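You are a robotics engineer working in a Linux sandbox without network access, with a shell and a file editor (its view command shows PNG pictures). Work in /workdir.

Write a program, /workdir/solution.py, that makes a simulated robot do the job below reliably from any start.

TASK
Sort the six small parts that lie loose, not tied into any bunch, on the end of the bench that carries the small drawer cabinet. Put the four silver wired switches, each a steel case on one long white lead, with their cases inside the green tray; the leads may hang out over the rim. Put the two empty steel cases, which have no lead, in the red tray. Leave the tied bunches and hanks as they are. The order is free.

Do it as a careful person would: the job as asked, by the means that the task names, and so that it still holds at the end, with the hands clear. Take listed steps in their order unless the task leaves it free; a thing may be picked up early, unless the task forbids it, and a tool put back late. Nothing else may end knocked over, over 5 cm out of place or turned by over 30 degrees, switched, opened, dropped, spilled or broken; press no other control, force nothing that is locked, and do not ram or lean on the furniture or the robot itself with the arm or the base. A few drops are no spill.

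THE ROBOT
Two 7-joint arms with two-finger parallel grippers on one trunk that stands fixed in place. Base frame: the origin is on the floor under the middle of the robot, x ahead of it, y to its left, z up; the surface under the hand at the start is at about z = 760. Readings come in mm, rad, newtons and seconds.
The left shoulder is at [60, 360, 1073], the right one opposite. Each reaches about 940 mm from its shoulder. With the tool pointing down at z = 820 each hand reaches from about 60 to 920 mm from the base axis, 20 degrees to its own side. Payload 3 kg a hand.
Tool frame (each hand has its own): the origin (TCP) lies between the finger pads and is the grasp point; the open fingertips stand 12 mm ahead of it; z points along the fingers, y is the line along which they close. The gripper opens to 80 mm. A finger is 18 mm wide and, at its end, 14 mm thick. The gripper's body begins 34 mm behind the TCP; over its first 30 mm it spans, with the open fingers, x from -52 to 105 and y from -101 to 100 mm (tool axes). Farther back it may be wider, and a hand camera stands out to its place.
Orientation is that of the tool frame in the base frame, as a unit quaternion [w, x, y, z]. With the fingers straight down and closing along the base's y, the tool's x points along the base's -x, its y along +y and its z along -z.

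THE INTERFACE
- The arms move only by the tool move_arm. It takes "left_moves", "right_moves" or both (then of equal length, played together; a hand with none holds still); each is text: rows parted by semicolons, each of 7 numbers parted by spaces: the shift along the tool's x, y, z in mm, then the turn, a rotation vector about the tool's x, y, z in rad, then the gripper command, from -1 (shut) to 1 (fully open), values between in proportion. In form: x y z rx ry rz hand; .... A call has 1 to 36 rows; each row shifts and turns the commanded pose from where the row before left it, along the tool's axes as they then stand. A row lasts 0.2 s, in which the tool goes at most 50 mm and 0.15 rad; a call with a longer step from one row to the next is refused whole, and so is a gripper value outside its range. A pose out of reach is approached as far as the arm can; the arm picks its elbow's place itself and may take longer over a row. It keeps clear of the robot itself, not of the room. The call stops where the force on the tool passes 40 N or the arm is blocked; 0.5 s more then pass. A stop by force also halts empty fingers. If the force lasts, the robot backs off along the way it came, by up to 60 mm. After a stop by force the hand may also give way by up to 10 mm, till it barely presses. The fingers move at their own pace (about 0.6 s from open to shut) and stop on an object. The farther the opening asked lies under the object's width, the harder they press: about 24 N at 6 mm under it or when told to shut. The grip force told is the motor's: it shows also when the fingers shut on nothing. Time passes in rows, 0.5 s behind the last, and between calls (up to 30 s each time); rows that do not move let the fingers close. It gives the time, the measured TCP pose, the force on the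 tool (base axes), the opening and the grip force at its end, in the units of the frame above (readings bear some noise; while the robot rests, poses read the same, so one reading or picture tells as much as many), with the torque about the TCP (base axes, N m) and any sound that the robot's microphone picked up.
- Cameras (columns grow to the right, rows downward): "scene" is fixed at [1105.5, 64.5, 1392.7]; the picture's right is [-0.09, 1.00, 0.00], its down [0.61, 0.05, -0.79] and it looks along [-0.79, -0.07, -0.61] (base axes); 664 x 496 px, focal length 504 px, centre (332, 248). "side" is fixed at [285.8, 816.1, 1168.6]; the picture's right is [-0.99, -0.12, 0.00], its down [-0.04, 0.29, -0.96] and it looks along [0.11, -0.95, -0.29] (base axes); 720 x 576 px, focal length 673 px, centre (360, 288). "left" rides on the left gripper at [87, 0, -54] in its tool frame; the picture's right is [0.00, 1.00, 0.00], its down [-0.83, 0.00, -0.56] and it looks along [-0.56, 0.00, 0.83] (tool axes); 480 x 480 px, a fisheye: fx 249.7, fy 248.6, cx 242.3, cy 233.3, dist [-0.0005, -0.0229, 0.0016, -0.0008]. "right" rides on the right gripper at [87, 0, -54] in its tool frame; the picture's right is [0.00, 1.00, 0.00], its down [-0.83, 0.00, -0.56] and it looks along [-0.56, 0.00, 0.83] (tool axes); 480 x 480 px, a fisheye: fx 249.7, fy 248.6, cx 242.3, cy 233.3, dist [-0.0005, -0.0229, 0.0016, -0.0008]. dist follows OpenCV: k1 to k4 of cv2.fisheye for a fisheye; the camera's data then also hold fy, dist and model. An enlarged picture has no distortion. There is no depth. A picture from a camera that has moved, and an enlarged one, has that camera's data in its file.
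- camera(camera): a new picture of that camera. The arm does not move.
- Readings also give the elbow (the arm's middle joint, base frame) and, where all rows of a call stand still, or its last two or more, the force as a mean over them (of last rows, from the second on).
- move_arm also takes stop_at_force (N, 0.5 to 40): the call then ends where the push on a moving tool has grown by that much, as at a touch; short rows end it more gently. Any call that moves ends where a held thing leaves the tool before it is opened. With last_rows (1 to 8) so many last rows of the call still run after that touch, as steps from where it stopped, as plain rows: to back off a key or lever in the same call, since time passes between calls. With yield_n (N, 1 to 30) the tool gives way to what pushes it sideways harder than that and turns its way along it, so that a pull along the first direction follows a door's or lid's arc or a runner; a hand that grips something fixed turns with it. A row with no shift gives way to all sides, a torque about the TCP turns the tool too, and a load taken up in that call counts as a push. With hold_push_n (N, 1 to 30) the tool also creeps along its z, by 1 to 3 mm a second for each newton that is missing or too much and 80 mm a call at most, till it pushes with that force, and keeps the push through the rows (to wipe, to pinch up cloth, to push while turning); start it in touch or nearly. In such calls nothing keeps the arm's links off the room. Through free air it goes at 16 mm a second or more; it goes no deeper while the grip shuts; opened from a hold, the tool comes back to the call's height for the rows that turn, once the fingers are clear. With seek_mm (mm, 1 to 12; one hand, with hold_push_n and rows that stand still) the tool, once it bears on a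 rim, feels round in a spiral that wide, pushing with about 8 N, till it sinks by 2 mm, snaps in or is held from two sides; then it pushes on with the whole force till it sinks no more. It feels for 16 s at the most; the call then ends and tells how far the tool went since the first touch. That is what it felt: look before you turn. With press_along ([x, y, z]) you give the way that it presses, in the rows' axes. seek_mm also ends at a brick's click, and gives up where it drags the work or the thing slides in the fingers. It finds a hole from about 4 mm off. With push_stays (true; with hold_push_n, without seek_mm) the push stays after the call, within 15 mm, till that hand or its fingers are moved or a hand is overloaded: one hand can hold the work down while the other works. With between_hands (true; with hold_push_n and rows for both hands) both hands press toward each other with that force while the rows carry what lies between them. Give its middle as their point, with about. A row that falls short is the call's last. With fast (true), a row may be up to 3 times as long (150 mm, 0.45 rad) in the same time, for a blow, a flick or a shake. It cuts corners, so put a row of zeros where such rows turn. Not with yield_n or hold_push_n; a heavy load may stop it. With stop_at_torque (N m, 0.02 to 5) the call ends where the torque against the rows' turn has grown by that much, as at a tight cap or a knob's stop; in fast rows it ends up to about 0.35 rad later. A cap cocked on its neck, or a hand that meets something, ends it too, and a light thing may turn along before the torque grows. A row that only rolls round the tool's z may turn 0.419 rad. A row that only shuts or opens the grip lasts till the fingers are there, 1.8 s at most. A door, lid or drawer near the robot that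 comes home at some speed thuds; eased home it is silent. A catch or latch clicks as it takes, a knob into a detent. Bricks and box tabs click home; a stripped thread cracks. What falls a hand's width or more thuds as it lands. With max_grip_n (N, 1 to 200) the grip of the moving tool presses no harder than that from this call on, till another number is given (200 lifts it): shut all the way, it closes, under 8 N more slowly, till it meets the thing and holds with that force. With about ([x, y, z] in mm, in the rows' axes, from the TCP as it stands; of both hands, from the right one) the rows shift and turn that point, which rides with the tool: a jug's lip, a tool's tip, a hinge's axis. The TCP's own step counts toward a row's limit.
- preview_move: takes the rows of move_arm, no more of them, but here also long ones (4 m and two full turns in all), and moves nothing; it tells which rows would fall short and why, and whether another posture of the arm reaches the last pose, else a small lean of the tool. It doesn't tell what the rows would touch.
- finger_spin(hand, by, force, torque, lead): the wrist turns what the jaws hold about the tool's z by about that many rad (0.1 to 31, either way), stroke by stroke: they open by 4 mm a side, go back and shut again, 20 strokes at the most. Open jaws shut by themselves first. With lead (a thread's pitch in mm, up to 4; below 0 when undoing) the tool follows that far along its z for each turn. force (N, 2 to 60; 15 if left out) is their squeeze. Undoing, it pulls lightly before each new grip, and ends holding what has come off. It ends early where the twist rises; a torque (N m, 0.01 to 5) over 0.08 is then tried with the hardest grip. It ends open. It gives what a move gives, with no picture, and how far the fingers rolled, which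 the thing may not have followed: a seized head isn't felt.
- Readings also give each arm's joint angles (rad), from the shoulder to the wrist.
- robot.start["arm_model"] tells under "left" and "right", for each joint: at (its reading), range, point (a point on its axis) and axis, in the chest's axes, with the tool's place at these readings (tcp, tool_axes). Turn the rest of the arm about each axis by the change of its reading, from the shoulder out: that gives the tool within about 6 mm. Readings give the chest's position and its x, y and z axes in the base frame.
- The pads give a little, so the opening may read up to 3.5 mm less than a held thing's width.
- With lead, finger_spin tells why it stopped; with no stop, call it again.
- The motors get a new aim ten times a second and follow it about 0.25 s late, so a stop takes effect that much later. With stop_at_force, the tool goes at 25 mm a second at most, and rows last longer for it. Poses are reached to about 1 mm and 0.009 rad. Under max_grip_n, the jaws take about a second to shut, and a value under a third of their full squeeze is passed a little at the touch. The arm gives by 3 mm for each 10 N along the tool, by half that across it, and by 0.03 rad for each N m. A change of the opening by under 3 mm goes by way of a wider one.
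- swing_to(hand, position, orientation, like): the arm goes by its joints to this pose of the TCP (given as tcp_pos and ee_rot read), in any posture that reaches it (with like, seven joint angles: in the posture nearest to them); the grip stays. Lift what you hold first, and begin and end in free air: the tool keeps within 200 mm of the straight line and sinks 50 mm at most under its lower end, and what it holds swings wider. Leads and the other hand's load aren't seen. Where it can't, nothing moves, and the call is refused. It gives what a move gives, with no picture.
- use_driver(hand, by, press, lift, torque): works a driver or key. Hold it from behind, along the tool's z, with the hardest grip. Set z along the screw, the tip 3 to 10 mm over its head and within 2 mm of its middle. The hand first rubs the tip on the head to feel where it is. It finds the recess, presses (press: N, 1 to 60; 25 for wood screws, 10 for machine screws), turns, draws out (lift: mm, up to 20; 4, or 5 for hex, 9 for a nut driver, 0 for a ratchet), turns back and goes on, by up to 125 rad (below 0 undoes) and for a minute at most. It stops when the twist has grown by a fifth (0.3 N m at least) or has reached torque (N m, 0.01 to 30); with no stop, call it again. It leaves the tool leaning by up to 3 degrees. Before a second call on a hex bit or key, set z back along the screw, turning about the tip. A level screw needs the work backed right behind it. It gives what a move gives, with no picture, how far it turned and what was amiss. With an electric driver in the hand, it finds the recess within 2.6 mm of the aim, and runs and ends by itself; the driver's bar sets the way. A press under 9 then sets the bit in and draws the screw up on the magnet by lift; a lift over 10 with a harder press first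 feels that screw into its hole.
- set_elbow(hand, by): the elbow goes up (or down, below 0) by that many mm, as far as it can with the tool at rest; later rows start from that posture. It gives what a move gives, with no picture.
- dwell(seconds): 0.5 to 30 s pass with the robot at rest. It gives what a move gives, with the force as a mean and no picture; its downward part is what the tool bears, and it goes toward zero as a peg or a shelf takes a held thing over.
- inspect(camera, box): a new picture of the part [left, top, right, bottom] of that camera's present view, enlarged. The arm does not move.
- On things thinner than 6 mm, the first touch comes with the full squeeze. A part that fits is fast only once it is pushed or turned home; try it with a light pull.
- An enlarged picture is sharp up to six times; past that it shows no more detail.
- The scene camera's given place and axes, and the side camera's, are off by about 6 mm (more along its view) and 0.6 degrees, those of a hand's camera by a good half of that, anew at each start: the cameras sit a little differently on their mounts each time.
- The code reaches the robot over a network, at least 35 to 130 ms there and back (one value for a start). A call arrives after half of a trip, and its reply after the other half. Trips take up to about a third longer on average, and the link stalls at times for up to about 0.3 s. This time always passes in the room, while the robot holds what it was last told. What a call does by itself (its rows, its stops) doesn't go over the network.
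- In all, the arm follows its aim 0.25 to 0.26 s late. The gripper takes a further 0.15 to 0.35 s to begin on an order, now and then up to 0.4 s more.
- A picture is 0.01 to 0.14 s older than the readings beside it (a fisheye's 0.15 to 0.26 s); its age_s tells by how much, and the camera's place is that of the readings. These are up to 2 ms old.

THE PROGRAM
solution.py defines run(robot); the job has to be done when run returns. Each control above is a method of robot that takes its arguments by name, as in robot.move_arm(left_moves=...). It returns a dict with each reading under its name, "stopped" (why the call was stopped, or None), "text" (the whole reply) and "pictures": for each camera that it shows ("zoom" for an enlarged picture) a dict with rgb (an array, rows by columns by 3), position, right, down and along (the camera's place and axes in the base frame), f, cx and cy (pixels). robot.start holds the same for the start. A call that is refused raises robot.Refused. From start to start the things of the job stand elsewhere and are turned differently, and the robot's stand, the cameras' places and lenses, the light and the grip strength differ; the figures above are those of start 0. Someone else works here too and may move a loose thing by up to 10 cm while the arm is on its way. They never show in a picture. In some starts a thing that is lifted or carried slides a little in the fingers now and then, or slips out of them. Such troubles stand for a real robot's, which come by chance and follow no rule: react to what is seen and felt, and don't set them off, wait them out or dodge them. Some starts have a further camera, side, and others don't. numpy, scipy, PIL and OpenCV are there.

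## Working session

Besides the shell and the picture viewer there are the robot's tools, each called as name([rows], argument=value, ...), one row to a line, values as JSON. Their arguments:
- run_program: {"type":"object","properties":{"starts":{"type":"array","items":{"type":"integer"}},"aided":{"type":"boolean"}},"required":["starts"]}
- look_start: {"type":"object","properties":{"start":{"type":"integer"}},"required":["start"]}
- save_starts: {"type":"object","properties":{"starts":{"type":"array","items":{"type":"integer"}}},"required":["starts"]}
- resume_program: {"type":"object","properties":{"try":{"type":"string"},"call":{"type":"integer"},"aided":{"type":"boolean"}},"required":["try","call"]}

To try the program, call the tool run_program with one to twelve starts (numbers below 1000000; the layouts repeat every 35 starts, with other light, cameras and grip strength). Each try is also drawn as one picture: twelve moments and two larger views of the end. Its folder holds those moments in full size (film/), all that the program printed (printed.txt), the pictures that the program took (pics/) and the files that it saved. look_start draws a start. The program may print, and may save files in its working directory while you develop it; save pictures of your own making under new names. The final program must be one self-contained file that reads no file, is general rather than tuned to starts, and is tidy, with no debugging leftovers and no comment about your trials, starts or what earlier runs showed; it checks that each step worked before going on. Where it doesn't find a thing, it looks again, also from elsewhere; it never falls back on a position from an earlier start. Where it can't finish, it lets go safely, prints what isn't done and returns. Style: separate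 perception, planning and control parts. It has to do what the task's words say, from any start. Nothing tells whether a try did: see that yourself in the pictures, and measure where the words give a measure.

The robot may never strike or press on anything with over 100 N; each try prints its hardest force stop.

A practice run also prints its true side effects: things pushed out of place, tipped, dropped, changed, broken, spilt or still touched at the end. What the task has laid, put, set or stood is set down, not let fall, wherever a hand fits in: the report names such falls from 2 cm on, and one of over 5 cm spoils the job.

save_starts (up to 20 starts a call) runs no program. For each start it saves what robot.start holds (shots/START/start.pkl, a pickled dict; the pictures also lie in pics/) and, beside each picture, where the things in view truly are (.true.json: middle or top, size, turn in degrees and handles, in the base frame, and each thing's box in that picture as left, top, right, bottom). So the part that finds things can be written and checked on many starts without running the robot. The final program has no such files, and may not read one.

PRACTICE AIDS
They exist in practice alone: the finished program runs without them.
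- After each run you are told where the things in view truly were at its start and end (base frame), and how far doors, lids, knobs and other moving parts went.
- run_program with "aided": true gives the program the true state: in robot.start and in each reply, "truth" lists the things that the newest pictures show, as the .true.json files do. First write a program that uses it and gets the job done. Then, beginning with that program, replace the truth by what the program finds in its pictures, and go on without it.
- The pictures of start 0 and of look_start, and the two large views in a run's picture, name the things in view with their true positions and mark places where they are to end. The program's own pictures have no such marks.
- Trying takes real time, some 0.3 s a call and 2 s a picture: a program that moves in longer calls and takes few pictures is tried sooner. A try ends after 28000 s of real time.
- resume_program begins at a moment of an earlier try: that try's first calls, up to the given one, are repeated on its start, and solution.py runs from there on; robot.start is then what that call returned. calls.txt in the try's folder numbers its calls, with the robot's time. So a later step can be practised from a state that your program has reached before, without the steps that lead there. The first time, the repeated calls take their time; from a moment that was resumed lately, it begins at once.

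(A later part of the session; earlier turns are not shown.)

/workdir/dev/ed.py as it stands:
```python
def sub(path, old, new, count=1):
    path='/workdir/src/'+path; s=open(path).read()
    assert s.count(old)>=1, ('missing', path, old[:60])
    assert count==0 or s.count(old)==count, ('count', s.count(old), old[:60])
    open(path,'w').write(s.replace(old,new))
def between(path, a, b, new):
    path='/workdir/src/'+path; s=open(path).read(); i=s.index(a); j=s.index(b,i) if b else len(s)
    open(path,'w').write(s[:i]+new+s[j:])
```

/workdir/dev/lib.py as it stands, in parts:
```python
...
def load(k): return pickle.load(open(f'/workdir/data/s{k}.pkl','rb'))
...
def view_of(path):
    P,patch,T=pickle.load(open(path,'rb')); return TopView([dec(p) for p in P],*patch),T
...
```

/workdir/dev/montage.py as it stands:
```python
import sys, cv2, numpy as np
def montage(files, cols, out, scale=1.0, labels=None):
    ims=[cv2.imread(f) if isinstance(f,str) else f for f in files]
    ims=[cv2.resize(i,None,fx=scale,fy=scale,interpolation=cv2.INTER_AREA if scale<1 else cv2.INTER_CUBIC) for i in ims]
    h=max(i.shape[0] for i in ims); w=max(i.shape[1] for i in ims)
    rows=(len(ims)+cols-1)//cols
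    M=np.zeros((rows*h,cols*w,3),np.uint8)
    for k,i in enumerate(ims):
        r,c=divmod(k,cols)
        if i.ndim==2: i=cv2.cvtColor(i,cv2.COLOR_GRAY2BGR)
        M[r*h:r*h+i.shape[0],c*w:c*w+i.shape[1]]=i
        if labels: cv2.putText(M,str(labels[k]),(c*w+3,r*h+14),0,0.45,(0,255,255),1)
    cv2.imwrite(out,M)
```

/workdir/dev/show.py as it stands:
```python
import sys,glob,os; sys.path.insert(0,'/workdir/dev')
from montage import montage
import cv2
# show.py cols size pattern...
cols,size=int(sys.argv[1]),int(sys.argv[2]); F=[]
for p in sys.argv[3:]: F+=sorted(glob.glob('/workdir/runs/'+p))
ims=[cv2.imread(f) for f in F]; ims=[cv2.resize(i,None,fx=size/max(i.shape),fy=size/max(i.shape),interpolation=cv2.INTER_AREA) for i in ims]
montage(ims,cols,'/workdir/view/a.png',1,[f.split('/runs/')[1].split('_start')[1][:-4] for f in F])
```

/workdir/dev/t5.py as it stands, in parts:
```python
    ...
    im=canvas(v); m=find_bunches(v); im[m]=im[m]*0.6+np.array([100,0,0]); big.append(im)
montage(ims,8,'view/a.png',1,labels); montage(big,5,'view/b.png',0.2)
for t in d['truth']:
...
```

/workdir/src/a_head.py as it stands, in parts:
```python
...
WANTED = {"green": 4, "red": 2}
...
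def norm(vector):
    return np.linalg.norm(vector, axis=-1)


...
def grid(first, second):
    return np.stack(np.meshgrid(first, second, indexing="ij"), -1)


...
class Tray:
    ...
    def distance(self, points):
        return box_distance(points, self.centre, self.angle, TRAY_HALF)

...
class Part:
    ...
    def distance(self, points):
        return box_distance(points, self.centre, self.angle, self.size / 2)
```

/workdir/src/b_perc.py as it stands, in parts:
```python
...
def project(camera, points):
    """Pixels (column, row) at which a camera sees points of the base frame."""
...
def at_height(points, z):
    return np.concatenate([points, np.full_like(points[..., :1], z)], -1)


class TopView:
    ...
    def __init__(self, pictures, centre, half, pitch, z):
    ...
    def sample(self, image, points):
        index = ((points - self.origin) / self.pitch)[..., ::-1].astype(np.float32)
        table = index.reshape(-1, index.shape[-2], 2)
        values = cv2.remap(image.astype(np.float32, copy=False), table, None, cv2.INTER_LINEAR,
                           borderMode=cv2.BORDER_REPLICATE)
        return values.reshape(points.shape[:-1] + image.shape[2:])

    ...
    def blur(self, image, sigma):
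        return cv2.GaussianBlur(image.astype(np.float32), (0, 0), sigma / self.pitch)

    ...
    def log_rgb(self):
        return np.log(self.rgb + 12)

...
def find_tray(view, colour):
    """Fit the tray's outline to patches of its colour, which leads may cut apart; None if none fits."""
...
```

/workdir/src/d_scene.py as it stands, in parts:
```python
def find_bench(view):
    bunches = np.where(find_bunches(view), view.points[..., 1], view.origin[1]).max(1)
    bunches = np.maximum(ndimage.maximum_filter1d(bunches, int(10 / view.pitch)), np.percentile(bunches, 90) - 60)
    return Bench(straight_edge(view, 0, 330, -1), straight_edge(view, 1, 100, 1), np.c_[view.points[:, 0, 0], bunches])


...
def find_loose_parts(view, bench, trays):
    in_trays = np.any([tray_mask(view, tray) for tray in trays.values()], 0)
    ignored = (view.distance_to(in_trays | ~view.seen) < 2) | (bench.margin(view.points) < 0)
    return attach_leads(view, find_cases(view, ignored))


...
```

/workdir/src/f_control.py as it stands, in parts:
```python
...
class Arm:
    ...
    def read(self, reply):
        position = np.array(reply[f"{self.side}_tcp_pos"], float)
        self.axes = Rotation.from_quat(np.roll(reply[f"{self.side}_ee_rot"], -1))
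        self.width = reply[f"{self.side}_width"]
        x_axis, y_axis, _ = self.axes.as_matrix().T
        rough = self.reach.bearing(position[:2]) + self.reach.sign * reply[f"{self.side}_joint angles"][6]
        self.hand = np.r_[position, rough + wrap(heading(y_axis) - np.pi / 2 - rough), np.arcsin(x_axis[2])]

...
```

run_program(starts=[0,2,3,4,5,6,7,8,9,10], aided=true)

```text
start 0: the program ran to its end; ended at 415 s after 226 calls; force stops 0; side effects: none; picture: runs/011_start0/film.png
truly, at the start (base frame, mm): steel case middle [415.0, -118.0, 764.0], turned -118.0 degrees; red parts tray top [267.0, -118.0, 763.0], turned -115.0 degrees; steel case middle [731.0, -63.0, 764.0], turned 84.0 degrees; wired switch middle [406.0, -41.0, 764.0], turned 20.0 degrees; green parts tray top [260.0, 74.0, 763.0], turned 99.0 degrees; wired switch middle [548.0, -74.0, 764.0], turned 140.0 degrees; wired switch middle [437.0, 164.0, 764.0], turned 150.0 degrees; wired switch middle [506.0, 91.0, 766.0], turned 21.0 degrees; switch lead middle [523.0, -254.0, 771.0]; long switch bunch middle [607.0, -392.0, 780.0], turned -90.0 degrees; thin green wire hank middle [721.0, -337.0, 772.0], turned -90.0 degrees; long switch bunch middle [704.0, -458.0, 786.0], turned -90.0 degrees; long switch bunch middle [599.0, -499.0, 779.0], turned -90.0 degrees; switch lead middle [387.0, -137.0, 762.0]; switch lead middle [448.0, 226.0, 713.0]; long switch bunch middle [574.0, -582.0, 777.0], turned -90.0 degrees
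truly, at the end (base frame, mm): steel case middle [288.0, -138.0, 768.0], turned -112.0 degrees; red parts tray top [267.0, -118.0, 763.0], turned -116.0 degrees; steel case middle [248.0, -95.0, 768.0], turned 65.0 degrees; wired switch middle [271.0, 82.0, 772.0], turned 118.0 degrees; green parts tray top [258.0, 75.0, 763.0], turned 99.0 degrees; wired switch middle [250.0, 113.0, 774.0], turned -163.0 degrees; wired switch middle [212.0, 78.0, 769.0], turned -75.0 degrees; wired switch middle [250.0, 42.0, 769.0], turned -86.0 degrees; parts tray middle [267.0, -118.0, 780.0], turned -116.0 degrees; green cord middle [417.0, -720.0, 810.0]; switch lead middle [403.0, 22.0, 783.0]; long switch bunch middle [574.0, -582.0, 777.0], turned -90.0 degrees; switch lead middle [367.0, 69.0, 783.0]; long switch bunch middle [599.0, -499.0, 779.0], turned -90.0 degrees; white sleeve bunch middle [439.0, -746.0, 817.0], turned -76.0 degrees; switch lead middle [415.0, 85.0, 777.0]
truly, parts that move: second right small parts cabinet drawer slides from 0 (shut) to 125 (open) mm: 0 at the start, 0 to 0 on the way, 0 at the end; third right small parts cabinet drawer slides from 0 (shut) to 125 (open) mm: 0 at the start, 0 to 0 on the way, 0 at the end; second third small parts cabinet drawer slides from 0 (shut) to 125 (open) mm: 0 at the start, 0 to 0 on the way, 0 at the end; third third small parts cabinet drawer slides from 0 (shut) to 125 (open) mm: 0 at the start, 0 to 0 on the way, 0 at the end; bottom right small parts cabinet drawer slides from 0 (shut) to 125 (open) mm: 0 at the start, 0 to 0 on the way, 0 at the end; bottom third small parts cabinet drawer slides from 0 (shut) to 125 (open) mm: 0 at the start, 0 to 0 on the way, 0 at the end
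Done: four wired switches are in the green tray and two empty cases in the red tray.

start 2: the program did not end by itself; ended at 158 s after 89 calls; force stops 0; side effects: none; picture: runs/011_start2/film.png
truly, at the start (base frame, mm): steel case middle [622.0, -62.0, 764.0], turned -179.0 degrees; red parts tray top [335.0, -11.0, 763.0], turned -5.0 degrees; steel case middle [530.0, 8.0, 764.0], turned 53.0 degrees; wired switch middle [568.0, 211.0, 764.0], turned -168.0 degrees; green parts tray top [335.0, 176.0, 763.0], turned -84.0 degrees; wired switch middle [474.0, 56.0, 764.0], turned 78.0 degrees; wired switch middle [228.0, 141.0, 764.0], turned -25.0 degrees; wired switch middle [544.0, 102.0, 766.0], turned 159.0 degrees; thin green wire hank middle [721.0, -238.0, 772.0], turned -90.0 degrees; long switch bunch middle [607.0, -293.0, 780.0], turned -90.0 degrees; long switch bunch middle [704.0, -358.0, 786.0], turned -90.0 degrees; switch lead middle [491.0, -67.0, 776.0]; long switch bunch middle [599.0, -399.0, 779.0], turned -90.0 degrees; switch lead middle [452.0, -85.0, 767.0]; switch lead middle [574.0, 26.0, 763.0]; green cord hank middle [649.0, -530.0, 776.0], turned -90.0 degrees
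truly, at the end (base frame, mm): steel case middle [348.0, 10.0, 768.0], turned 171.0 degrees; red parts tray top [335.0, -11.0, 763.0], turned -5.0 degrees; steel case middle [530.0, 8.0, 764.0], turned 53.0 degrees; wired switch middle [568.0, 211.0, 764.0], turned -168.0 degrees; green parts tray top [336.0, 177.0, 763.0], turned -84.0 degrees; wired switch middle [474.0, 56.0, 764.0], turned 78.0 degrees; wired switch middle [350.0, 157.0, 773.0], turned -150.0 degrees; wired switch middle [544.0, 102.0, 766.0], turned 159.0 degrees; green cord middle [417.0, -620.0, 810.0]; white sleeve bunch middle [439.0, -646.0, 817.0], turned -76.0 degrees; long switch bunch middle [574.0, -482.0, 777.0], turned -90.0 degrees; green cord middle [530.0, -590.0, 777.0]; long switch bunch middle [590.0, -592.0, 781.0], turned -90.0 degrees; long switch bunch middle [599.0, -399.0, 779.0], turned -90.0 degrees; long switch bunch middle [674.0, -550.0, 783.0], turned -90.0 degrees; green cord middle [614.0, -590.0, 774.0]

start 3: the program ran to its end; ended at 418 s after 223 calls; force stops 0; side effects: none; picture: runs/011_start3/film.png
truly, at the start (base frame, mm): steel case middle [650.0, -68.0, 764.0], turned -125.0 degrees; red parts tray top [387.0, -60.0, 763.0], turned -10.0 degrees; steel case middle [730.0, -60.0, 764.0], turned -48.0 degrees; wired switch middle [549.0, 104.0, 764.0], turned -158.0 degrees; green parts tray top [327.0, 145.0, 763.0], turned -172.0 degrees; wired switch middle [501.0, 104.0, 764.0], turned 157.0 degrees; wired switch middle [431.0, 253.0, 764.0], turned 168.0 degrees; wired switch middle [553.0, -60.0, 764.0], turned -166.0 degrees; switch lead middle [605.0, -223.0, 785.0]; switch lead middle [500.0, -82.0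, 768.0]; long switch bunch middle [607.0, -292.0, 780.0], turned -90.0 degrees; switch lead middle [558.0, -78.0, 772.0]; parts tray middle [387.0, -60.0, 780.0], turned -10.0 degrees; long switch bunch middle [599.0, -399.0, 779.0], turned -90.0 degrees; long switch bunch middle [704.0, -358.0, 786.0], turned -90.0 degrees; parts tray middle [327.0, 145.0, 780.0], turned -172.0 degrees
truly, at the end (base frame, mm): steel case middle [389.0, -88.0, 768.0], turned 172.0 degrees; red parts tray top [387.0, -60.0, 763.0], turned -10.0 degrees; steel case middle [379.0, -30.0, 768.0], turned -9.0 degrees; wired switch middle [335.0, 130.0, 772.0], turned -23.0 degrees; green parts tray top [332.0, 144.0, 763.0], turned -172.0 degrees; wired switch middle [307.0, 186.0, 768.0], turned 179.0 degrees; wired switch middle [275.0, 145.0, 769.0], turned -88.0 degrees; wired switch middle [300.0, 134.0, 772.0], turned -119.0 degrees; green cord middle [417.0, -620.0, 810.0]; white sleeve bunch middle [439.0, -646.0, 817.0], turned -76.0 degrees; switch lead middle [370.0, 20.0, 798.0]; parts tray middle [387.0, -60.0, 780.0], turned -10.0 degrees; switch lead middle [457.0, 60.0, 779.0]; long switch bunch middle [574.0, -482.0, 777.0], turned -90.0 degrees; green cord middle [530.0, -590.0, 777.0]; long switch bunch middle [590.0, -592.0, 781.0], turned -90.0 degrees
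truly, parts that move: third right small parts cabinet drawer slides from 0 (shut) to 125 (open) mm: 0 at the start, 0 to 0 on the way, 0 at the end; second right small parts cabinet drawer slides from 0 (shut) to 125 (open) mm: 0 at the start, 0 to 0 on the way, 0 at the end; bottom right small parts cabinet drawer slides from 0 (shut) to 125 (open) mm: 0 at the start, 0 to 0 on the way, 0 at the end
Done: four wired switches are in the green tray and two empty cases in the red tray.

start 4: the program did not end by itself; ended at 149 s after 96 calls; force stops 0; side effects: none; picture: runs/011_start4/film.png
truly, at the start (base frame, mm): steel case middle [668.0, 140.0, 764.0], turned -141.0 degrees; red parts tray top [370.0, -11.0, 763.0], turned 82.0 degrees; steel case middle [618.0, 8.0, 764.0], turned 90.0 degrees; wired switch middle [433.0, 216.0, 764.0], turned -179.0 degrees; green parts tray top [317.0, 180.0, 763.0], turned 117.0 degrees; wired switch middle [506.0, 2.0, 764.0], turned -144.0 degrees; wired switch middle [436.0, 117.0, 764.0], turned -176.0 degrees; wired switch middle [547.0, 194.0, 766.0], turned -94.0 degrees; switch lead middle [526.0, -176.0, 774.0]; switch lead middle [467.0, -70.0, 768.0]; thin green wire hank middle [721.0, -237.0, 772.0], turned -90.0 degrees; long switch bunch middle [607.0, -292.0, 780.0], turned -90.0 degrees; switch lead middle [450.0, 32.0, 765.0]; parts tray middle [317.0, 180.0, 780.0], turned 117.0 degrees; long switch bunch middle [704.0, -358.0, 786.0], turned -90.0 degrees; parts tray middle [370.0, -11.0, 780.0], turned 82.0 degrees
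truly, at the end (base frame, mm): steel case middle [396.0, -19.0, 768.0], turned -97.0 degrees; red parts tray top [370.0, -11.0, 763.0], turned 82.0 degrees; steel case middle [345.0, -4.0, 768.0], turned 84.0 degrees; wired switch middle [433.0, 216.0, 764.0], turned -179.0 degrees; green parts tray top [317.0, 180.0, 763.0], turned 117.0 degrees; wired switch middle [506.0, 2.0, 764.0], turned -144.0 degrees; wired switch middle [436.0, 117.0, 764.0], turned -176.0 degrees; wired switch middle [547.0, 194.0, 766.0], turned -94.0 degrees; green cord middle [417.0, -620.0, 810.0]; white sleeve bunch middle [439.0, -646.0, 817.0], turned -76.0 degrees; long switch bunch middle [574.0, -482.0, 777.0], turned -90.0 degrees; green cord middle [530.0, -590.0, 777.0]; long switch bunch middle [590.0, -592.0, 781.0], turned -90.0 degrees; long switch bunch middle [599.0, -399.0, 779.0], turned -90.0 degrees; long switch bunch middle [674.0, -550.0, 783.0], turned -90.0 degrees; green cord middle [614.0, -589.0, 774.0]
Looking again: the red tray is not where it was.

start 5: the program ran to its end; ended at 555 s after 334 calls; force stops 0; side effects: none; picture: runs/011_start5/film.png
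truly, at the start (base frame, mm): steel case middle [763.0, -122.0, 764.0], turned -58.0 degrees; red parts tray top [306.0, -108.0, 763.0], turned -52.0 degrees; steel case middle [493.0, -92.0, 764.0], turned -171.0 degrees; wired switch middle [561.0, 202.0, 764.0], turned -95.0 degrees; green parts tray top [333.0, 156.0, 763.0], turned 169.0 degrees; wired switch middle [499.0, 177.0, 764.0], turned -106.0 degrees; wired switch middle [366.0, 15.0, 764.0], turned -135.0 degrees; wired switch middle [301.0, 26.0, 766.0], turned -131.0 degrees; thin green wire hank middle [721.0, -287.0, 772.0], turned -90.0 degrees; switch lead middle [442.0, -152.0, 768.0]; switch lead middle [439.0, -81.0, 773.0]; switch lead middle [544.0, 28.0, 763.0]; long switch bunch middle [607.0, -342.0, 780.0], turned -90.0 degrees; switch lead middle [633.0, 74.0, 763.0]; long switch bunch middle [704.0, -408.0, 786.0], turned -90.0 degrees; long switch bunch middle [599.0, -449.0, 779.0], turned -90.0 degrees
truly, at the end (base frame, mm): steel case middle [318.0, -84.0, 768.0], turned 129.0 degrees; red parts tray top [306.0, -108.0, 763.0], turned -52.0 degrees; steel case middle [293.0, -126.0, 768.0], turned 126.0 degrees; wired switch middle [331.0, 119.0, 771.0], turned -6.0 degrees; green parts tray top [333.0, 156.0, 763.0], turned 169.0 degrees; wired switch middle [313.0, 151.0, 776.0], turned -42.0 degrees; wired switch middle [353.0, 154.0, 771.0], turned -142.0 degrees; wired switch middle [318.0, 159.0, 768.0], turned -47.0 degrees; switch lead middle [403.0, -17.0, 789.0]; green cord middle [417.0, -670.0, 810.0]; parts tray middle [306.0, -108.0, 780.0], turned -52.0 degrees; white sleeve bunch middle [439.0, -696.0, 817.0], turned -76.0 degrees; long switch bunch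 middle [574.0, -532.0, 777.0], turned -90.0 degrees; long switch bunch middle [599.0, -449.0, 779.0], turned -90.0 degrees; green cord middle [530.0, -640.0, 777.0]; long switch bunch middle [590.0, -642.0, 781.0], turned -90.0 degrees
truly, parts that move: second right small parts cabinet drawer slides from 0 (shut) to 125 (open) mm: 0 at the start, 0 to 0 on the way, 0 at the end; third right small parts cabinet drawer slides from 0 (shut) to 125 (open) mm: 0 at the start, 0 to 0 on the way, 0 at the end; bottom right small parts cabinet drawer slides from 0 (shut) to 125 (open) mm: 0 at the start, 0 to 0 on the way, 0 at the end; second third small parts cabinet drawer slides from 0 (shut) to 125 (open) mm: 0 at the start, 0 to 0 on the way, 0 at the end; third third small parts cabinet drawer slides from 0 (shut) to 125 (open) mm: 0 at the start, 0 to 0 on the way, 0 at the end
Not done: 3 of 4 wired switches were seen in the green tray and 2 of 2 empty cases in the red tray.

start 6: the program ran to its end; ended at 620 s after 385 calls; force stops 1, the hardest at 40 N; side effects: none; picture: runs/011_start6/film.png
truly, at the start (base frame, mm): steel case middle [524.0, 24.0, 764.0], turned 69.0 degrees; red parts tray top [277.0, -147.0, 763.0], turned -158.0 degrees; steel case middle [556.0, -162.0, 764.0], turned -140.0 degrees; wired switch middle [498.0, -31.0, 764.0], turned -137.0 degrees; green parts tray top [288.0, 51.0, 763.0], turned 110.0 degrees; wired switch middle [561.0, -43.0, 764.0], turned 178.0 degrees; wired switch middle [547.0, 126.0, 764.0], turned -116.0 degrees; wired switch middle [411.0, 128.0, 769.0], turned 17.0 degrees; switch lead middle [560.0, -231.0, 771.0]; switch lead middle [538.0, -201.0, 772.0]; long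 switch bunch middle [607.0, -393.0, 780.0], turned -90.0 degrees; thin green wire hank middle [721.0, -338.0, 772.0], turned -90.0 degrees; long switch bunch middle [704.0, -458.0, 786.0], turned -90.0 degrees; switch lead middle [596.0, -28.0, 766.0]; long switch bunch middle [599.0, -499.0, 779.0], turned -90.0 degrees; parts tray middle [288.0, 51.0, 780.0], turned 110.0 degrees
truly, at the end (base frame, mm): steel case middle [272.0, -175.0, 768.0], turned 22.0 degrees; red parts tray top [277.0, -147.0, 763.0], turned -158.0 degrees; steel case middle [234.0, -169.0, 768.0], turned -157.0 degrees; wired switch middle [251.0, 21.0, 769.0], turned -79.0 degrees; green parts tray top [284.0, 45.0, 763.0], turned 110.0 degrees; wired switch middle [279.0, 23.0, 784.0], turned -97.0 degrees; wired switch middle [278.0, 24.0, 774.0], turned -96.0 degrees; wired switch middle [257.0, 77.0, 777.0], turned 56.0 degrees; switch lead middle [374.0, -109.0, 786.0]; parts tray middle [277.0, -147.0, 780.0], turned -158.0 degrees; green cord middle [417.0, -720.0, 810.0]; switch lead middle [400.0, -53.0, 783.0]; long switch bunch middle [574.0, -582.0, 777.0], turned -90.0 degrees; switch lead middle [390.0, -4.0, 791.0]; long switch bunch middle [599.0, -499.0, 779.0], turned -90.0 degrees; white sleeve bunch middle [439.0, -746.0, 817.0], turned -76.0 degrees
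Looking again: the part slipped out of the fingers.
Not done: 1 of 4 wired switches were seen in the green tray and 2 of 2 empty cases in the red tray.

start 7: the program ran to its end; ended at 390 s after 215 calls; force stops 0; side effects: none; picture: runs/011_start7/film.png
truly, at the start (base frame, mm): steel case middle [544.0, -73.0, 764.0], turned -72.0 degrees; red parts tray top [300.0, -104.0, 763.0], turned 174.0 degrees; steel case middle [544.0, -177.0, 764.0], turned -64.0 degrees; wired switch middle [528.0, 84.0, 764.0], turned -23.0 degrees; green parts tray top [355.0, 93.0, 763.0], turned 159.0 degrees; wired switch middle [528.0, 30.0, 764.0], turned 33.0 degrees; wired switch middle [417.0, -74.0, 764.0], turned -118.0 degrees; wired switch middle [430.0, -12.0, 764.0], turned -4.0 degrees; thin green wire hank middle [721.0, -338.0, 772.0], turned -90.0 degrees; switch lead middle [499.0, -227.0, 768.0]; long switch bunch middle [607.0, -393.0, 780.0], turned -90.0 degrees; switch lead middle [429.0, 149.0, 772.0]; long switch bunch middle [704.0, -458.0, 786.0], turned -90.0 degrees; switch lead middle [604.0, 19.0, 763.0]; long switch bunch middle [599.0, -499.0, 779.0], turned -90.0 degrees; parts tray middle [355.0, 93.0, 780.0], turned 159.0 degrees
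truly, at the end (base frame, mm): steel case middle [291.0, -78.0, 768.0], turned -4.0 degrees; red parts tray top [300.0, -104.0, 763.0], turned 174.0 degrees; steel case middle [285.0, -133.0, 768.0], turned -4.0 degrees; wired switch middle [369.0, 96.0, 769.0], turned 133.0 degrees; green parts tray top [355.0, 93.0, 763.0], turned 159.0 degrees; wired switch middle [332.0, 99.0, 771.0], turned -138.0 degrees; wired switch middle [362.0, 50.0, 775.0], turned -7.0 degrees; wired switch middle [286.0, 80.0, 773.0], turned 76.0 degrees; parts tray middle [300.0, -104.0, 780.0], turned 174.0 degrees; green cord middle [417.0, -720.0, 810.0]; switch lead middle [457.0, 31.0, 779.0]; long switch bunch middle [574.0, -582.0, 777.0], turned -90.0 degrees; long switch bunch middle [599.0, -499.0, 779.0], turned -90.0 degrees; white sleeve bunch middle [439.0, -746.0, 817.0], turned -76.0 degrees; parts tray middle [355.0, 93.0, 780.0], turned 159.0 degrees; green cord middle [530.0, -690.0, 777.0]
Done: four wired switches are in the green tray and two empty cases in the red tray.

start 8: the program ran to its end; ended at 675 s after 509 calls; force stops 0; side effects: none; picture: runs/011_start8/film.png
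truly, at the start (base frame, mm): steel case middle [746.0, 155.0, 764.0], turned 125.0 degrees; red parts tray top [374.0, -2.0, 763.0], turned -77.0 degrees; steel case middle [765.0, 45.0, 764.0], turned -23.0 degrees; wired switch middle [548.0, 114.0, 764.0], turned -113.0 degrees; green parts tray top [375.0, 224.0, 763.0], turned -39.0 degrees; wired switch middle [627.0, 18.0, 764.0], turned 68.0 degrees; wired switch middle [550.0, 188.0, 764.0], turned -49.0 degrees; wired switch middle [520.0, -40.0, 764.0], turned -162.0 degrees; parts tray middle [374.0, -2.0, 780.0], turned -77.0 degrees; switch lead middle [566.0, -100.0, 769.0]; switch lead middle [585.0, -40.0, 766.0]; parts tray middle [375.0, 224.0, 780.0], turned -39.0 degrees; switch lead middle [585.0, -198.0, 781.0]; switch lead middle [631.0, 125.0, 765.0]; long switch bunch middle [657.0, -292.0, 780.0], turned -90.0 degrees
truly, at the end (base frame, mm): steel case middle [746.0, 155.0, 764.0], turned 125.0 degrees; red parts tray top [374.0, -2.0, 763.0], turned -77.0 degrees; steel case middle [765.0, 45.0, 764.0], turned -23.0 degrees; wired switch middle [548.0, 114.0, 764.0], turned -113.0 degrees; green parts tray top [375.0, 224.0, 763.0], turned -39.0 degrees; wired switch middle [627.0, 18.0, 764.0], turned 68.0 degrees; wired switch middle [550.0, 188.0, 764.0], turned -49.0 degrees; wired switch middle [520.0, -40.0, 764.0], turned -162.0 degrees; green cord middle [467.0, -620.0, 810.0]; white sleeve bunch middle [489.0, -646.0, 817.0], turned -76.0 degrees; parts tray middle [374.0, -2.0, 780.0], turned -77.0 degrees; long switch bunch middle [624.0, -482.0, 777.0], turned -90.0 degrees; parts tray middle [375.0, 224.0, 780.0], turned -39.0 degrees; switch lead middle [585.0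, -40.0, 766.0]; green cord middle [580.0, -590.0, 777.0]; long switch bunch middle [640.0, -592.0, 781.0], turned -90.0 degrees
Looking again: the red tray is not where it was.
Looking again: the red tray is not where it was.
Looking again: the red tray is not where it was.
Looking again: the red tray is not where it was.
Looking again: the red tray is not where it was.
Looking again: the red tray is not where it was.
Looking again: the red tray is not where it was.
Looking again: the red tray is not where it was.
Looking again: the red tray is not where it was.
Looking again: the red tray is not where it was.
Looking again: the red tray is not where it was.
Looking again: the red tray is not where it was.
Looking again: the red tray is not where it was.
Looking again: the red tray is not where it was.
Looking again: the red tray is not where it was.
Looking again: the red tray is not where it was.
Looking again: the red tray is not where it was.
Looking again: the red tray is not where it was.
Looking again: the red tray is not where it was.
Looking again: the red tray is not where it was.
Looking again: the red tray is not where it was.
Looking again: the red tray is not where it was.
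Looking again: the red tray is not where it was.
Looking again: the red tray is not where it was.
Looking again: the red tray is not where it was.
Looking again: the red tray is not where it was.
Looking again: the red tray is not where it was.
Looking again: the red tray is not where it was.
Looking again: the red tray is not where it was.
Looking again: the red tray is not where it was.
Looking again: the red tray is not where it was.
Looking again: the red tray is not where it was.
Looking again: the red tray is not where it was.
Looking again: the red tray is not where it was.
Looking again: the red tray is not where it was.
Looking again: the red tray is not where it was.
Not done: 0 of 4 wired switches were seen in the green tray and 0 of 2 empty cases in the red tray.

start 9: the program ran to its end; ended at 497 s after 236 calls; force stops 0; side effects: none; picture: runs/011_start9/film.png
truly, at the start (base frame, mm): steel case middle [561.0, 15.0, 764.0], turned -145.0 degrees; red parts tray top [386.0, -61.0, 763.0], turned -127.0 degrees; steel case middle [762.0, -120.0, 764.0], turned -38.0 degrees; wired switch middle [566.0, 92.0, 764.0], turned 45.0 degrees; green parts tray top [307.0, 143.0, 763.0], turned -4.0 degrees; wired switch middle [550.0, -41.0, 764.0], turned -90.0 degrees; wired switch middle [561.0, -100.0, 764.0], turned -161.0 degrees; wired switch middle [626.0, 91.0, 765.0], turned 19.0 degrees; switch lead middle [569.0, -287.0, 772.0]; long switch bunch middle [657.0, -343.0, 780.0], turned -90.0 degrees; switch lead middle [613.0, -167.0, 770.0]; long switch bunch middle [649.0, -449.0, 779.0], turned -90.0 degrees; long switch bunch middle [754.0, -408.0, 786.0], turned -90.0 degrees; thin green wire hank middle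 [771.0, -288.0, 772.0], turned -90.0 degrees; switch lead middle [516.0, 39.0, 762.0]; switch lead middle [565.0, 239.0, 743.0]
truly, at the end (base frame, mm): steel case middle [355.0, -56.0, 768.0], turned 56.0 degrees; red parts tray top [386.0, -61.0, 763.0], turned -127.0 degrees; steel case middle [415.0, -67.0, 768.0], turned -128.0 degrees; wired switch middle [324.0, 170.0, 771.0], turned 164.0 degrees; green parts tray top [304.0, 143.0, 763.0], turned -5.0 degrees; wired switch middle [279.0, 155.0, 770.0], turned -40.0 degrees; wired switch middle [295.0, 113.0, 774.0], turned -1.0 degrees; wired switch middle [241.0, 107.0, 778.0], turned 118.0 degrees; green cord middle [467.0, -670.0, 810.0]; parts tray middle [386.0, -61.0, 780.0], turned -127.0 degrees; white sleeve bunch middle [489.0, -696.0, 817.0], turned -76.0 degrees; long switch bunch middle [624.0, -532.0, 777.0], turned -90.0 degrees; switch lead middle [424.0, 132.0, 786.0]; switch lead middle [403.0, 150.0, 782.0]; switch lead middle [416.0, 150.0, 779.0]; long switch bunch middle [640.0, -642.0, 781.0], turned -90.0 degrees
truly, parts that move: second right small parts cabinet drawer slides from 0 (shut) to 125 (open) mm: 0 at the start, 0 to 0 on the way, 0 at the end; third right small parts cabinet drawer slides from 0 (shut) to 125 (open) mm: 0 at the start, 0 to 0 on the way, 0 at the end; top right small parts cabinet drawer slides from 0 (shut) to 125 (open) mm: 0 at the start, 0 to 0 on the way, 0 at the end; bottom right small parts cabinet drawer slides from 0 (shut) to 125 (open) mm: 0 at the start, 0 to 0 on the way, 0 at the end; third third small parts cabinet drawer slides from 0 (shut) to 125 (open) mm: 0 at the start, 0 to 0 on the way, 0 at the end
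Done: four wired switches are in the green tray and two empty cases in the red tray.

start 10: the program ran to its end; ended at 1361 s after 914 calls; force stops 0; side effects: switch was dropped, not set down; wired switch was let fall 11 cm into its place; picture: runs/011_start10/film.png
truly, at the start (base frame, mm): steel case middle [629.0, 36.0, 764.0], turned 1.0 degrees; red parts tray top [317.0, -5.0, 763.0], turned 2.0 degrees; steel case middle [589.0, 21.0, 764.0], turned -122.0 degrees; wired switch middle [483.0, 72.0, 764.0], turned -84.0 degrees; green parts tray top [306.0, 177.0, 763.0], turned 106.0 degrees; wired switch middle [519.0, 213.0, 764.0], turned 4.0 degrees; wired switch middle [475.0, -88.0, 764.0], turned -30.0 degrees; wired switch middle [568.0, 91.0, 765.0], turned 24.0 degrees; switch lead middle [550.0, -108.0, 763.0]; thin green wire hank middle [721.0, -288.0, 772.0], turned -90.0 degrees; switch lead middle [492.0, 232.0, 746.0]; switch lead middle [576.0, 196.0, 761.0]; long switch bunch middle [607.0, -343.0, 780.0], turned -90.0 degrees; switch lead middle [529.0, -46.0, 763.0]; parts tray middle [306.0, 177.0, 780.0], turned 106.0 degrees; long switch bunch middle [704.0, -408.0, 786.0], turned -90.0 degrees
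truly, at the end (base frame, mm): steel case middle [304.0, 24.0, 768.0], turned -86.0 degrees; red parts tray top [317.0, -5.0, 763.0], turned 2.0 degrees; steel case middle [302.0, -33.0, 768.0], turned -175.0 degrees; wired switch middle [300.0, 194.0, 776.0], turned -16.0 degrees; green parts tray top [306.0, 178.0, 763.0], turned 106.0 degrees; wired switch middle [314.0, 127.0, 772.0], turned 17.0 degrees; wired switch middle [305.0, 159.0, 768.0], turned 11.0 degrees; wired switch middle [266.0, 184.0, 768.0], turned -74.0 degrees; green cord middle [417.0, -670.0, 810.0]; parts tray middle [317.0, -5.0, 780.0], turned 2.0 degrees; white sleeve bunch middle [439.0, -696.0, 817.0], turned -76.0 degrees; switch lead middle [382.0, 126.0, 788.0]; long switch bunch middle [574.0, -532.0, 777.0], turned -90.0 degrees; long switch bunch middle [599.0, -449.0, 779.0], turned -90.0 degrees; green cord middle [530.0, -640.0, 777.0]; long switch bunch middle [590.0, -642.0, 781.0], turned -90.0 degrees
truly, parts that move: top second small parts cabinet drawer slides from 0 (shut) to 125 (open) mm: 0 at the start, 0 to 0 on the way, 0 at the end
Looking again: the part slipped out of the fingers.
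Looking again: no part lies where one was seen.
Looking again: no part lies where one was seen.
Looking again: no part lies where one was seen.
Looking again: no part lies where one was seen.
Looking again: no part lies where one was seen.
Not done: 3 of 4 wired switches were seen in the green tray and 2 of 2 empty cases in the red tray.
```

```bash
cd /workdir; tail -n 2 runs/011_start2/dbg.txt runs/011_start4/dbg.txt | cut -c1-200; tail -n 2 runs/011_start2/calls.txt runs/011_start4/calls.txt | cut -c1-160; cat runs/011_start2/printed.txt; tail -n 3 runs/011_start2/log.txt | cut -c1-300; dmesg 2>/dev/null | grep -i -E "killed|oom" | tail -3 | cut -c1-250; free -m; grep -B4 -A3 "slipped" runs/011_start6/dbg.txt runs/011_start10/dbg.txt -h | cut -c1-260; grep -h -E "stop|resync" runs/011_start*/dbg.txt | cut -c1-200 | head -30
```

```text
==> runs/011_start2/dbg.txt <==
  141   placed [337.3 131.9 776.2   1.9   0. ] 23.1
  146 014 tray r0.61[350,156]w(0,-1,0d) | [336,175]g(0,-2,0d) 

==> runs/011_start4/dbg.txt <==
  137 014 lost  |  
  137 SETBACK the red tray is not where it was
==> runs/011_start2/calls.txt <==
88 158.3 s inspect
89 158.4 s inspect

==> runs/011_start4/calls.txt <==
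95 148.6 s inspect
96 148.7 s inspect
               total        used        free      shared  buff/cache   available
Mem:            3984         424        2741          13        1047        3560
Swap:              0           0           0
   88 010 close r0.56[560,-24]w(-1,19,2d) |  
   88   plan left red grasp 0.00 [560.   -24.   773.    -1.57   0.  ] 36 place -0.23 [ 256.05 -126.61  776.     -1.19    0.  ]
  100    stop left [558.2  -23.6  772.6   -1.57   0.  ] 17.2 stopped in row 1 (left hand): the force on the tool passed its limit at 40 N (the readings are from after the stop); the []
  100   picked [558.2  -23.6  772.6   -1.57   0.  ] 17.2
  103 SETBACK the part slipped out of the fingers
  106 011 SURVEY g0.60[501,-32]w(3,-1,0d) g0.56[549,124]w(2,-2,-2d) r0.52[562,-24]w(0,19,2d) r0.52[559,-163]s(3,-1,-2d) g0.46[413,127]w(2,-1,0d) | [290,49]g(2,-2,-0d) [280,-149]r(3,-2,-1d) 210 191
  106     truth s[272,-175,768 t0] s[556,-162,764 t0] w[498,-31,764 t1] w[561,-43,764 t1] w[547,126,764 t0] w[411,128,769 t46]
  106   costs [('g', [501.0, -32.0], 0.52), ('g', [549.0, 124.0], 1.09), ('r', [562.0, -24.0], 1.0), ('r', [559.0, -163.0], 10.0), ('g', [413.0, 127.0], 0.38)]
--
  393   plan right green grasp 0.00 [518.25 213.22 773.     1.68   0.  ] 36 place 0.59 [315.35 130.86 776.     1.81   0.  ]
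  406   picked [518.3  210.4  773.3    1.68  -0.  ] 23.2
  413 034 glance  | [304,176]g(-2,-2,-0d) 
  417    stop right [314.8  127.8  872.     1.81  -0.  ] 0.0 stopped in row 17 (right hand): the held thing left the tool; the commanded pose is now the measured one []
  417 SETBACK the part slipped out of the fingers
  426 035 SURVEY  | [305,179]g(-1,1,-1d) [316,-6]r(-1,-1,0d) 204 244
  426     truth s[304,24,768 t0] s[302,-33,768 t0] w[300,194,776 t22] w[314,127,772 t30] w[305,159,768 t0] w[266,184,768 t0]
  438    tray error 2.7
  265    resync [588.32  21.49 830.    -0.46   0.  ] [591.5   21.8  831.9   -0.46  -0.  ]
  417    stop right [314.8  127.8  872.     1.81  -0.  ] 0.0 stopped in row 17 (right hand): the held thing left the tool; the commanded pose is now the measured one []
 1110    resync [ 430.89  -89.8  1256.37    0.      0.25] [ 435.4   -83.   1262.7    -0.      0.26]
  380    resync [303.49 130.73 830.    -0.43   0.  ] [302.1  127.9  830.8   -0.43   0.01]
  130    resync [300.49  25.51 830.    -3.7    0.  ] [298.2   24.   828.2   -3.71  -0.  ]
  380    resync [332.23 121.91 830.    -1.7    0.  ] [330.9 119.2 830.8  -1.7  -0. ]
  100    stop left [558.2  -23.6  772.6   -1.57   0.  ] 17.2 stopped in row 1 (left hand): the force on the tool passed its limit at 40 N (the readings are from after the stop); the []
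  453    resync [ 276.74 -124.1   830.     -1.16    0.  ] [ 273.8  -127.5   831.4    -1.15    0.  ]
  230    resync [ 285.77 -130.44  830.     -1.63    0.  ] [ 288.1  -131.3   828.4    -1.63    0.  ]
  352    resync [360.66  54.92 830.    -1.93   0.  ] [362.7   52.8  830.6   -1.94   0.  ]
  439    resync [ 293.54  117.48 1120.      4.51    0.  ] [ 560.9  -100.1  1120.6     4.1    -0.01]
  448    resync [293.54 117.48 830.     4.51   0.  ] [290.6  115.2  832.3    4.52  -0.  ]tail: cannot open 'runs/011_start2/log.txt' for reading: No such file or directory
```

```bash
cd /workdir; python3 dev/show.py 5 380 '011_start8/d00[23]_*.jpg' '011_start4/d014_lost.jpg' '011_start6/d008_survey.jpg' '011_start6/d010_close.jpg' $(for k in 5 6 10 9; do ls runs/011_start$k/d*_tray.jpg | tail -2 | head -1 | sed 's/runs.//'; done) '011_start10/d035_survey.jpg'; grep -B3 "no part lies" runs/011_start10/dbg.txt | grep -E "examine" | cut -c1-200; grep -B6 -A2 "resync.*560.9" runs/011_start9/dbg.txt | cut -c1-200; python3 - <<'EOF'
import resource
exec(open('/workdir/dev/lib.py').read())
def m(s): print(s, resource.getrusage(resource.RUSAGE_SELF).ru_maxrss//1024,'MB', round(time.process_time(),1))
m('import')
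v,T=view_of('/workdir/runs/011_start2/v001.pkl'); m('view')
trays={c:find_tray(v,c) for c in WANTED}; m('trays')
b=find_bench(v); m('bench')
P=find_loose_parts(v,b,trays); m('parts')
v2,T=view_of('/workdir/runs/011_start2/v001.pkl'); m('view2')
EOF
```

```text
  580   examine [359.2 202.4] [24. 19.] score 0.32 grain 2.36 shade 0.44 clarity 0.95
  741   examine [358.8 206.1] [24. 19.] score 0.31 grain 1.49 shade 0.46 clarity 0.87
  900   examine [358.6 206.9] [24. 19.] score 0.31 grain 2.00 shade 0.44 clarity 0.89
 1059   examine [360.  207.1] [24. 19.] score 0.31 grain 2.13 shade 0.25 clarity 0.85
 1206   examine [375.6 256.5] [24. 19.] score 0.29 grain 0.26 shade 0.24 clarity 0.83
  393   costs [('g', [561.0, -98.0], 0.6)]
  412 032 tray r0.65[326,170]w(-0,0,-2d) r0.60[283,154]w(2,-1,1d) | [307,144]g(0,1,1d) 
  418   examine [561.5 -99.9] [24. 19.] score 0.51 grain 2.20 shade 0.34 clarity 1.01
  418 033 close g0.51[562,-100]w(1,0,1d) |  
  418   plan right green grasp 0.00 [561.51 -99.91 773.     1.92   0.  ] 36 place 2.54 [293.54 117.48 776.     4.51   0.  ]
  431   picked [ 558.3  -101.1   772.6     1.92    0.  ] 23.4
  439    resync [ 293.54  117.48 1120.      4.51    0.  ] [ 560.9  -100.1  1120.6     4.1    -0.01]
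  442 034 glance  | [306,147]g(-1,4,0d) 
  448    resync [293.54 117.48 830.     4.51   0.  ] [290.6  115.2  832.3    4.52  -0.  ]
import 91 MB 0.7
view 504 MB 4.3
trays 504 MB 4.6
bench 504 MB 5.9
parts 504 MB 9.5
view2 623 MB 13.6
```

View /workdir/view/a.png

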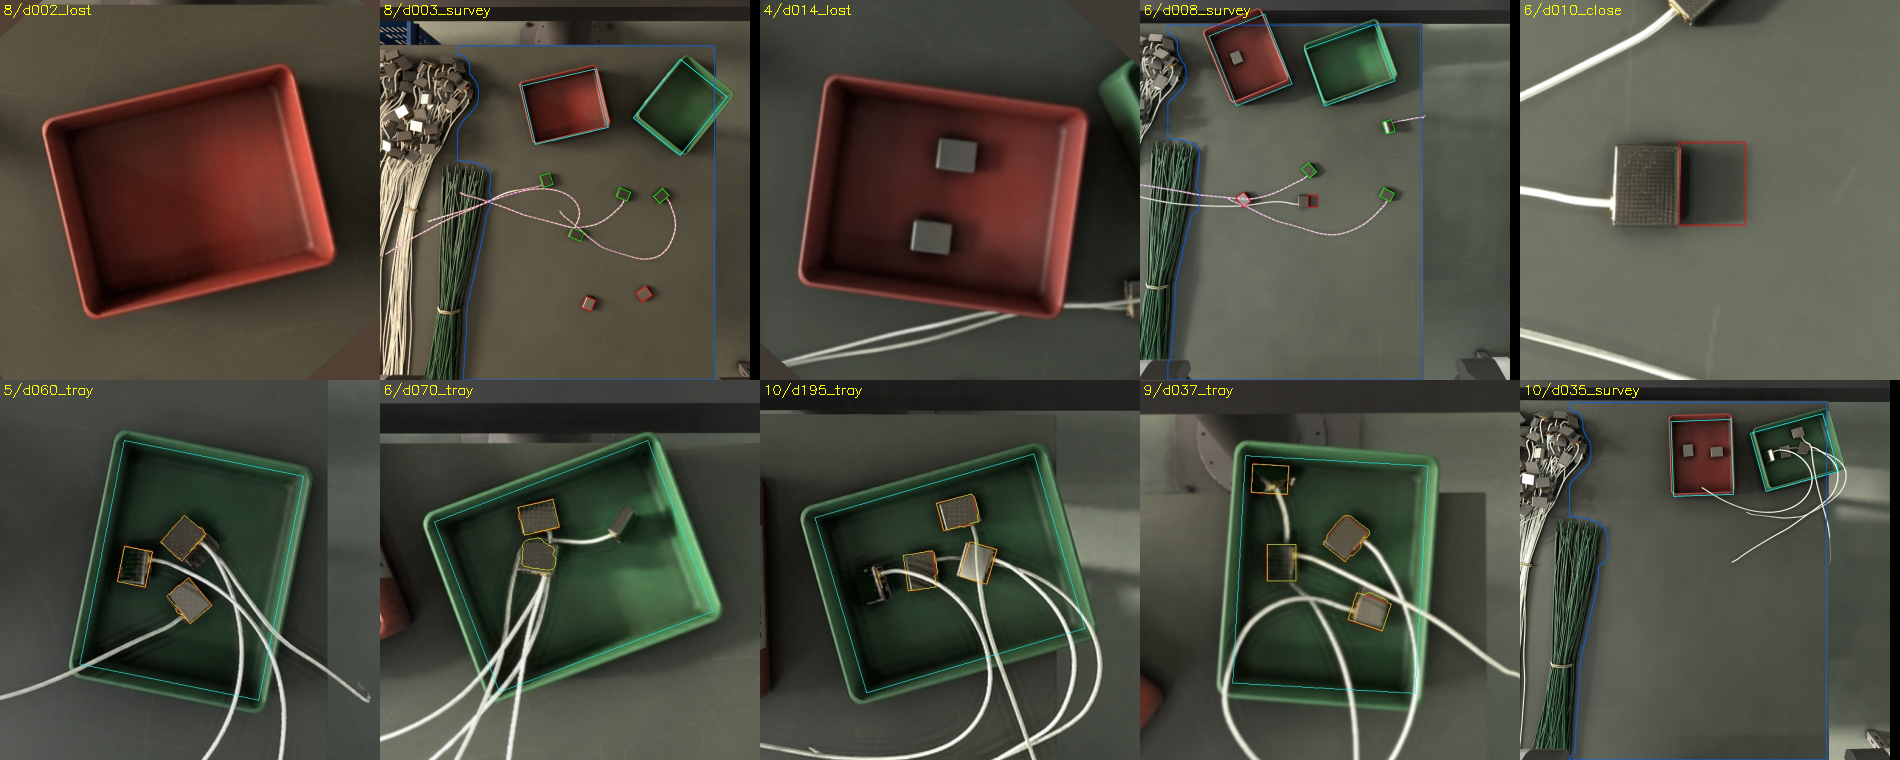

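```bash
cd /workdir; python3 - <<'EOF'
exec(open('/workdir/dev/ed.py').read())
between('b_perc.py','    def __init__(self, pictures','    def sample','''    def __init__(self, pictures, centre, half, pitch, z):
        self.pitch, self.z, self.eye = pitch, z, np.asarray(pictures[0]["position"])
        self.origin = centre - half
        self.points = grid(*(np.arange(*span, pitch, dtype=np.float64).astype(np.float32)
                             for span in zip(centre - half, centre + half)))
        self.rgb = np.zeros((*self.points.shape[:2], 3), np.float32)
        weights = np.zeros(self.points.shape[:2], np.float32)
        for picture in pictures:
            tile, weight = self.redraw(picture)
            shared = (weight > 4) & (weights > 4)
            if shared.sum() > 500:
                tile *= np.median((self.rgb[shared] + 1) / (tile[shared] + 1), 0)
            self.rgb = cv2.blendLinear(self.rgb, tile, weights, weight)
            weights += weight
        self.seen = weights > 0.1
        self.rgb[~self.seen] = self.rgb[self.seen].mean() if self.seen.any() else 1

    def redraw(self, picture):
        """A picture on the view's plane, and weights that fade towards the picture's border."""
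        coarse = 4
        rows, columns = self.points.shape[:2]
        knots = grid(*(np.arange(0, count, coarse) + (coarse - 1) / 2 for count in (rows, columns)))
        pixels = project(picture, at_height(self.origin + self.pitch * knots, self.z)).clip(-1e4, 1e4) - 0.5
        pixels = cv2.resize(pixels.astype(np.float32), None, fx=coarse, fy=coarse)[:rows, :columns]
        rgb = picture["rgb"].astype(np.float32)
        shrink = self.pitch * picture["f"] / (self.eye[2] - self.z)
        if shrink > 1.5:
            rgb = cv2.GaussianBlur(rgb, (0, 0), 0.4 * shrink)
        margin = cv2.distanceTransform(np.pad(np.ones_like(rgb[1:-1, 1:-1, 0], np.uint8), 1), cv2.DIST_C, 3)
        return (cv2.remap(image, pixels, None, cv2.INTER_LINEAR) for image in (rgb, np.minimum(margin, 60) ** 2))

''')
EOF
python3 - <<'EOF'
import resource
exec(open('/workdir/dev/lib.py').read())
def m(s): print(s, resource.getrusage(resource.RUSAGE_SELF).ru_maxrss//1024,'MB', round(time.process_time(),1))
m('import')
v,T=view_of('/workdir/runs/011_start2/v001.pkl'); m('view')
trays={c:find_tray(v,c) for c in WANTED}; m('trays')
b=find_bench(v); m('bench')
P=find_loose_parts(v,b,trays); m('parts')
P,patch,T=pickle.load(open('/workdir/runs/011_start4/v014.pkl','rb')); print(P[0]['position'],P[0]['f'],patch,P[0]['along'])
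P,patch,T=pickle.load(open('/workdir/runs/011_start4/v013.pkl','rb')); print(P[0]['position'],P[0]['f'],patch,P[0]['along'])
EOF
tail -n 8 runs/011_start4/dbg.txt | cut -c1-200
cat > dev/t6.py <<'EOF'
exec(open('/workdir/dev/lib.py').read())
def cues(v,c,half,region):
    rgb=v.blur(v.rgb,0.5); R,G,B=np.moveaxis(rgb,-1,0)
    out=[np.clip(v.rgb[...,::-1]*1.4,0,255)]
    for X in ((R+B)/2,R):
        k=np.median(X[region]/G[region]); out.append(np.repeat(np.clip(128+(X-k*G)/(G+8)*(900 if half<50 else 300),0,255)[...,None],3,2))
    g=v.log_rgb.mean(-1); t=v.blur(np.abs(v.blur(g,0.3)-v.blur(g,0.9)),1.0)
    out.append(np.repeat(np.clip(np.log(t/np.median(t[region]))*100,0,255)[...,None],3,2))
    return [v.sample(o,c+grid(*[np.linspace(-half,half,160 if half<50 else 240)]*2)).astype(np.uint8) for o in out]
ims=[]
for f in ('011_start6/v008','011_start8/v001','011_start10/v001'):
    v,T=view_of(f'/workdir/runs/{f}.pkl')
    for t in [t for t in T if t['name'] in('wired switch','steel case')][1:5]:
        c=np.array(t['centre'][:2]); ims+=cues(v,c,40,norm(v.points-c)<60)
montage(ims,12,'view/a.png'); ims=[]
for f in ('011_start5/v060','011_start6/v070','011_start10/v195','011_start9/v037','009_start1/v045','009_start13/v041'):
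    v,T=view_of(f'/workdir/runs/{f}.pkl'); tr=find_tray(v,'green')
    ims+=cues(v,tr.centre,80,tr.distance(v.points)<-5)
montage(ims,8,'view/b.png')
EOF
python3 dev/t6.py
```

```text
import 91 MB 0.5
view 271 MB 1.8
trays 271 MB 2.1
bench 317 MB 3.2
parts 317 MB 6.4
[ 370.9   -8.1 1039.2] 350.7 (array([369.69626678, -10.46931694]), 125.0, 0.4, 772.0) [-0.2575  0.2271 -0.9393]
[ 456.92919181    7.44306449 1328.7       ] 1027.5 (array([540.,   0.]), array([380., 370.]), 0.5, 768.0) [ 0.3386 -0.0031 -0.941 ]
  107   placed [344.2   -0.4  777.9   -0.12  -0.  ] 23.4
  112 012 tray r0.72[395,-20]s(-1,-1,-2d) r0.70[345,-5]s(-0,-1,-0d) | [370,-11]r(-0,0,0d) 
  117 013 SURVEY g0.56[503,4]w(-3,2,1d) g0.56[435,114]w(-1,-3,1d) g0.54[431,214]w(-2,-2,-1d) g0.53[544,192]w(-4,-2,4d) | [316,179]g(-1,-1,-0d) [370,-10]r(-0,1,0d) 206 295
  117     truth s[396,-19,768 t0] s[345,-4,768 t0] w[433,216,764 t0] w[506,2,764 t1] w[436,117,764 t0] w[547,194,766 t14]
  117   costs [('g', [503.0, 4.0], 0.56), ('g', [435.0, 114.0], 8.84), ('g', [431.0, 214.0], 0.59), ('g', [544.0, 192.0], 0.53)]
  137    tray error 4.0
  137 014 lost  |  
  137 SETBACK the red tray is not where it was
   tray error 2.6
   tray error 2.2
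```

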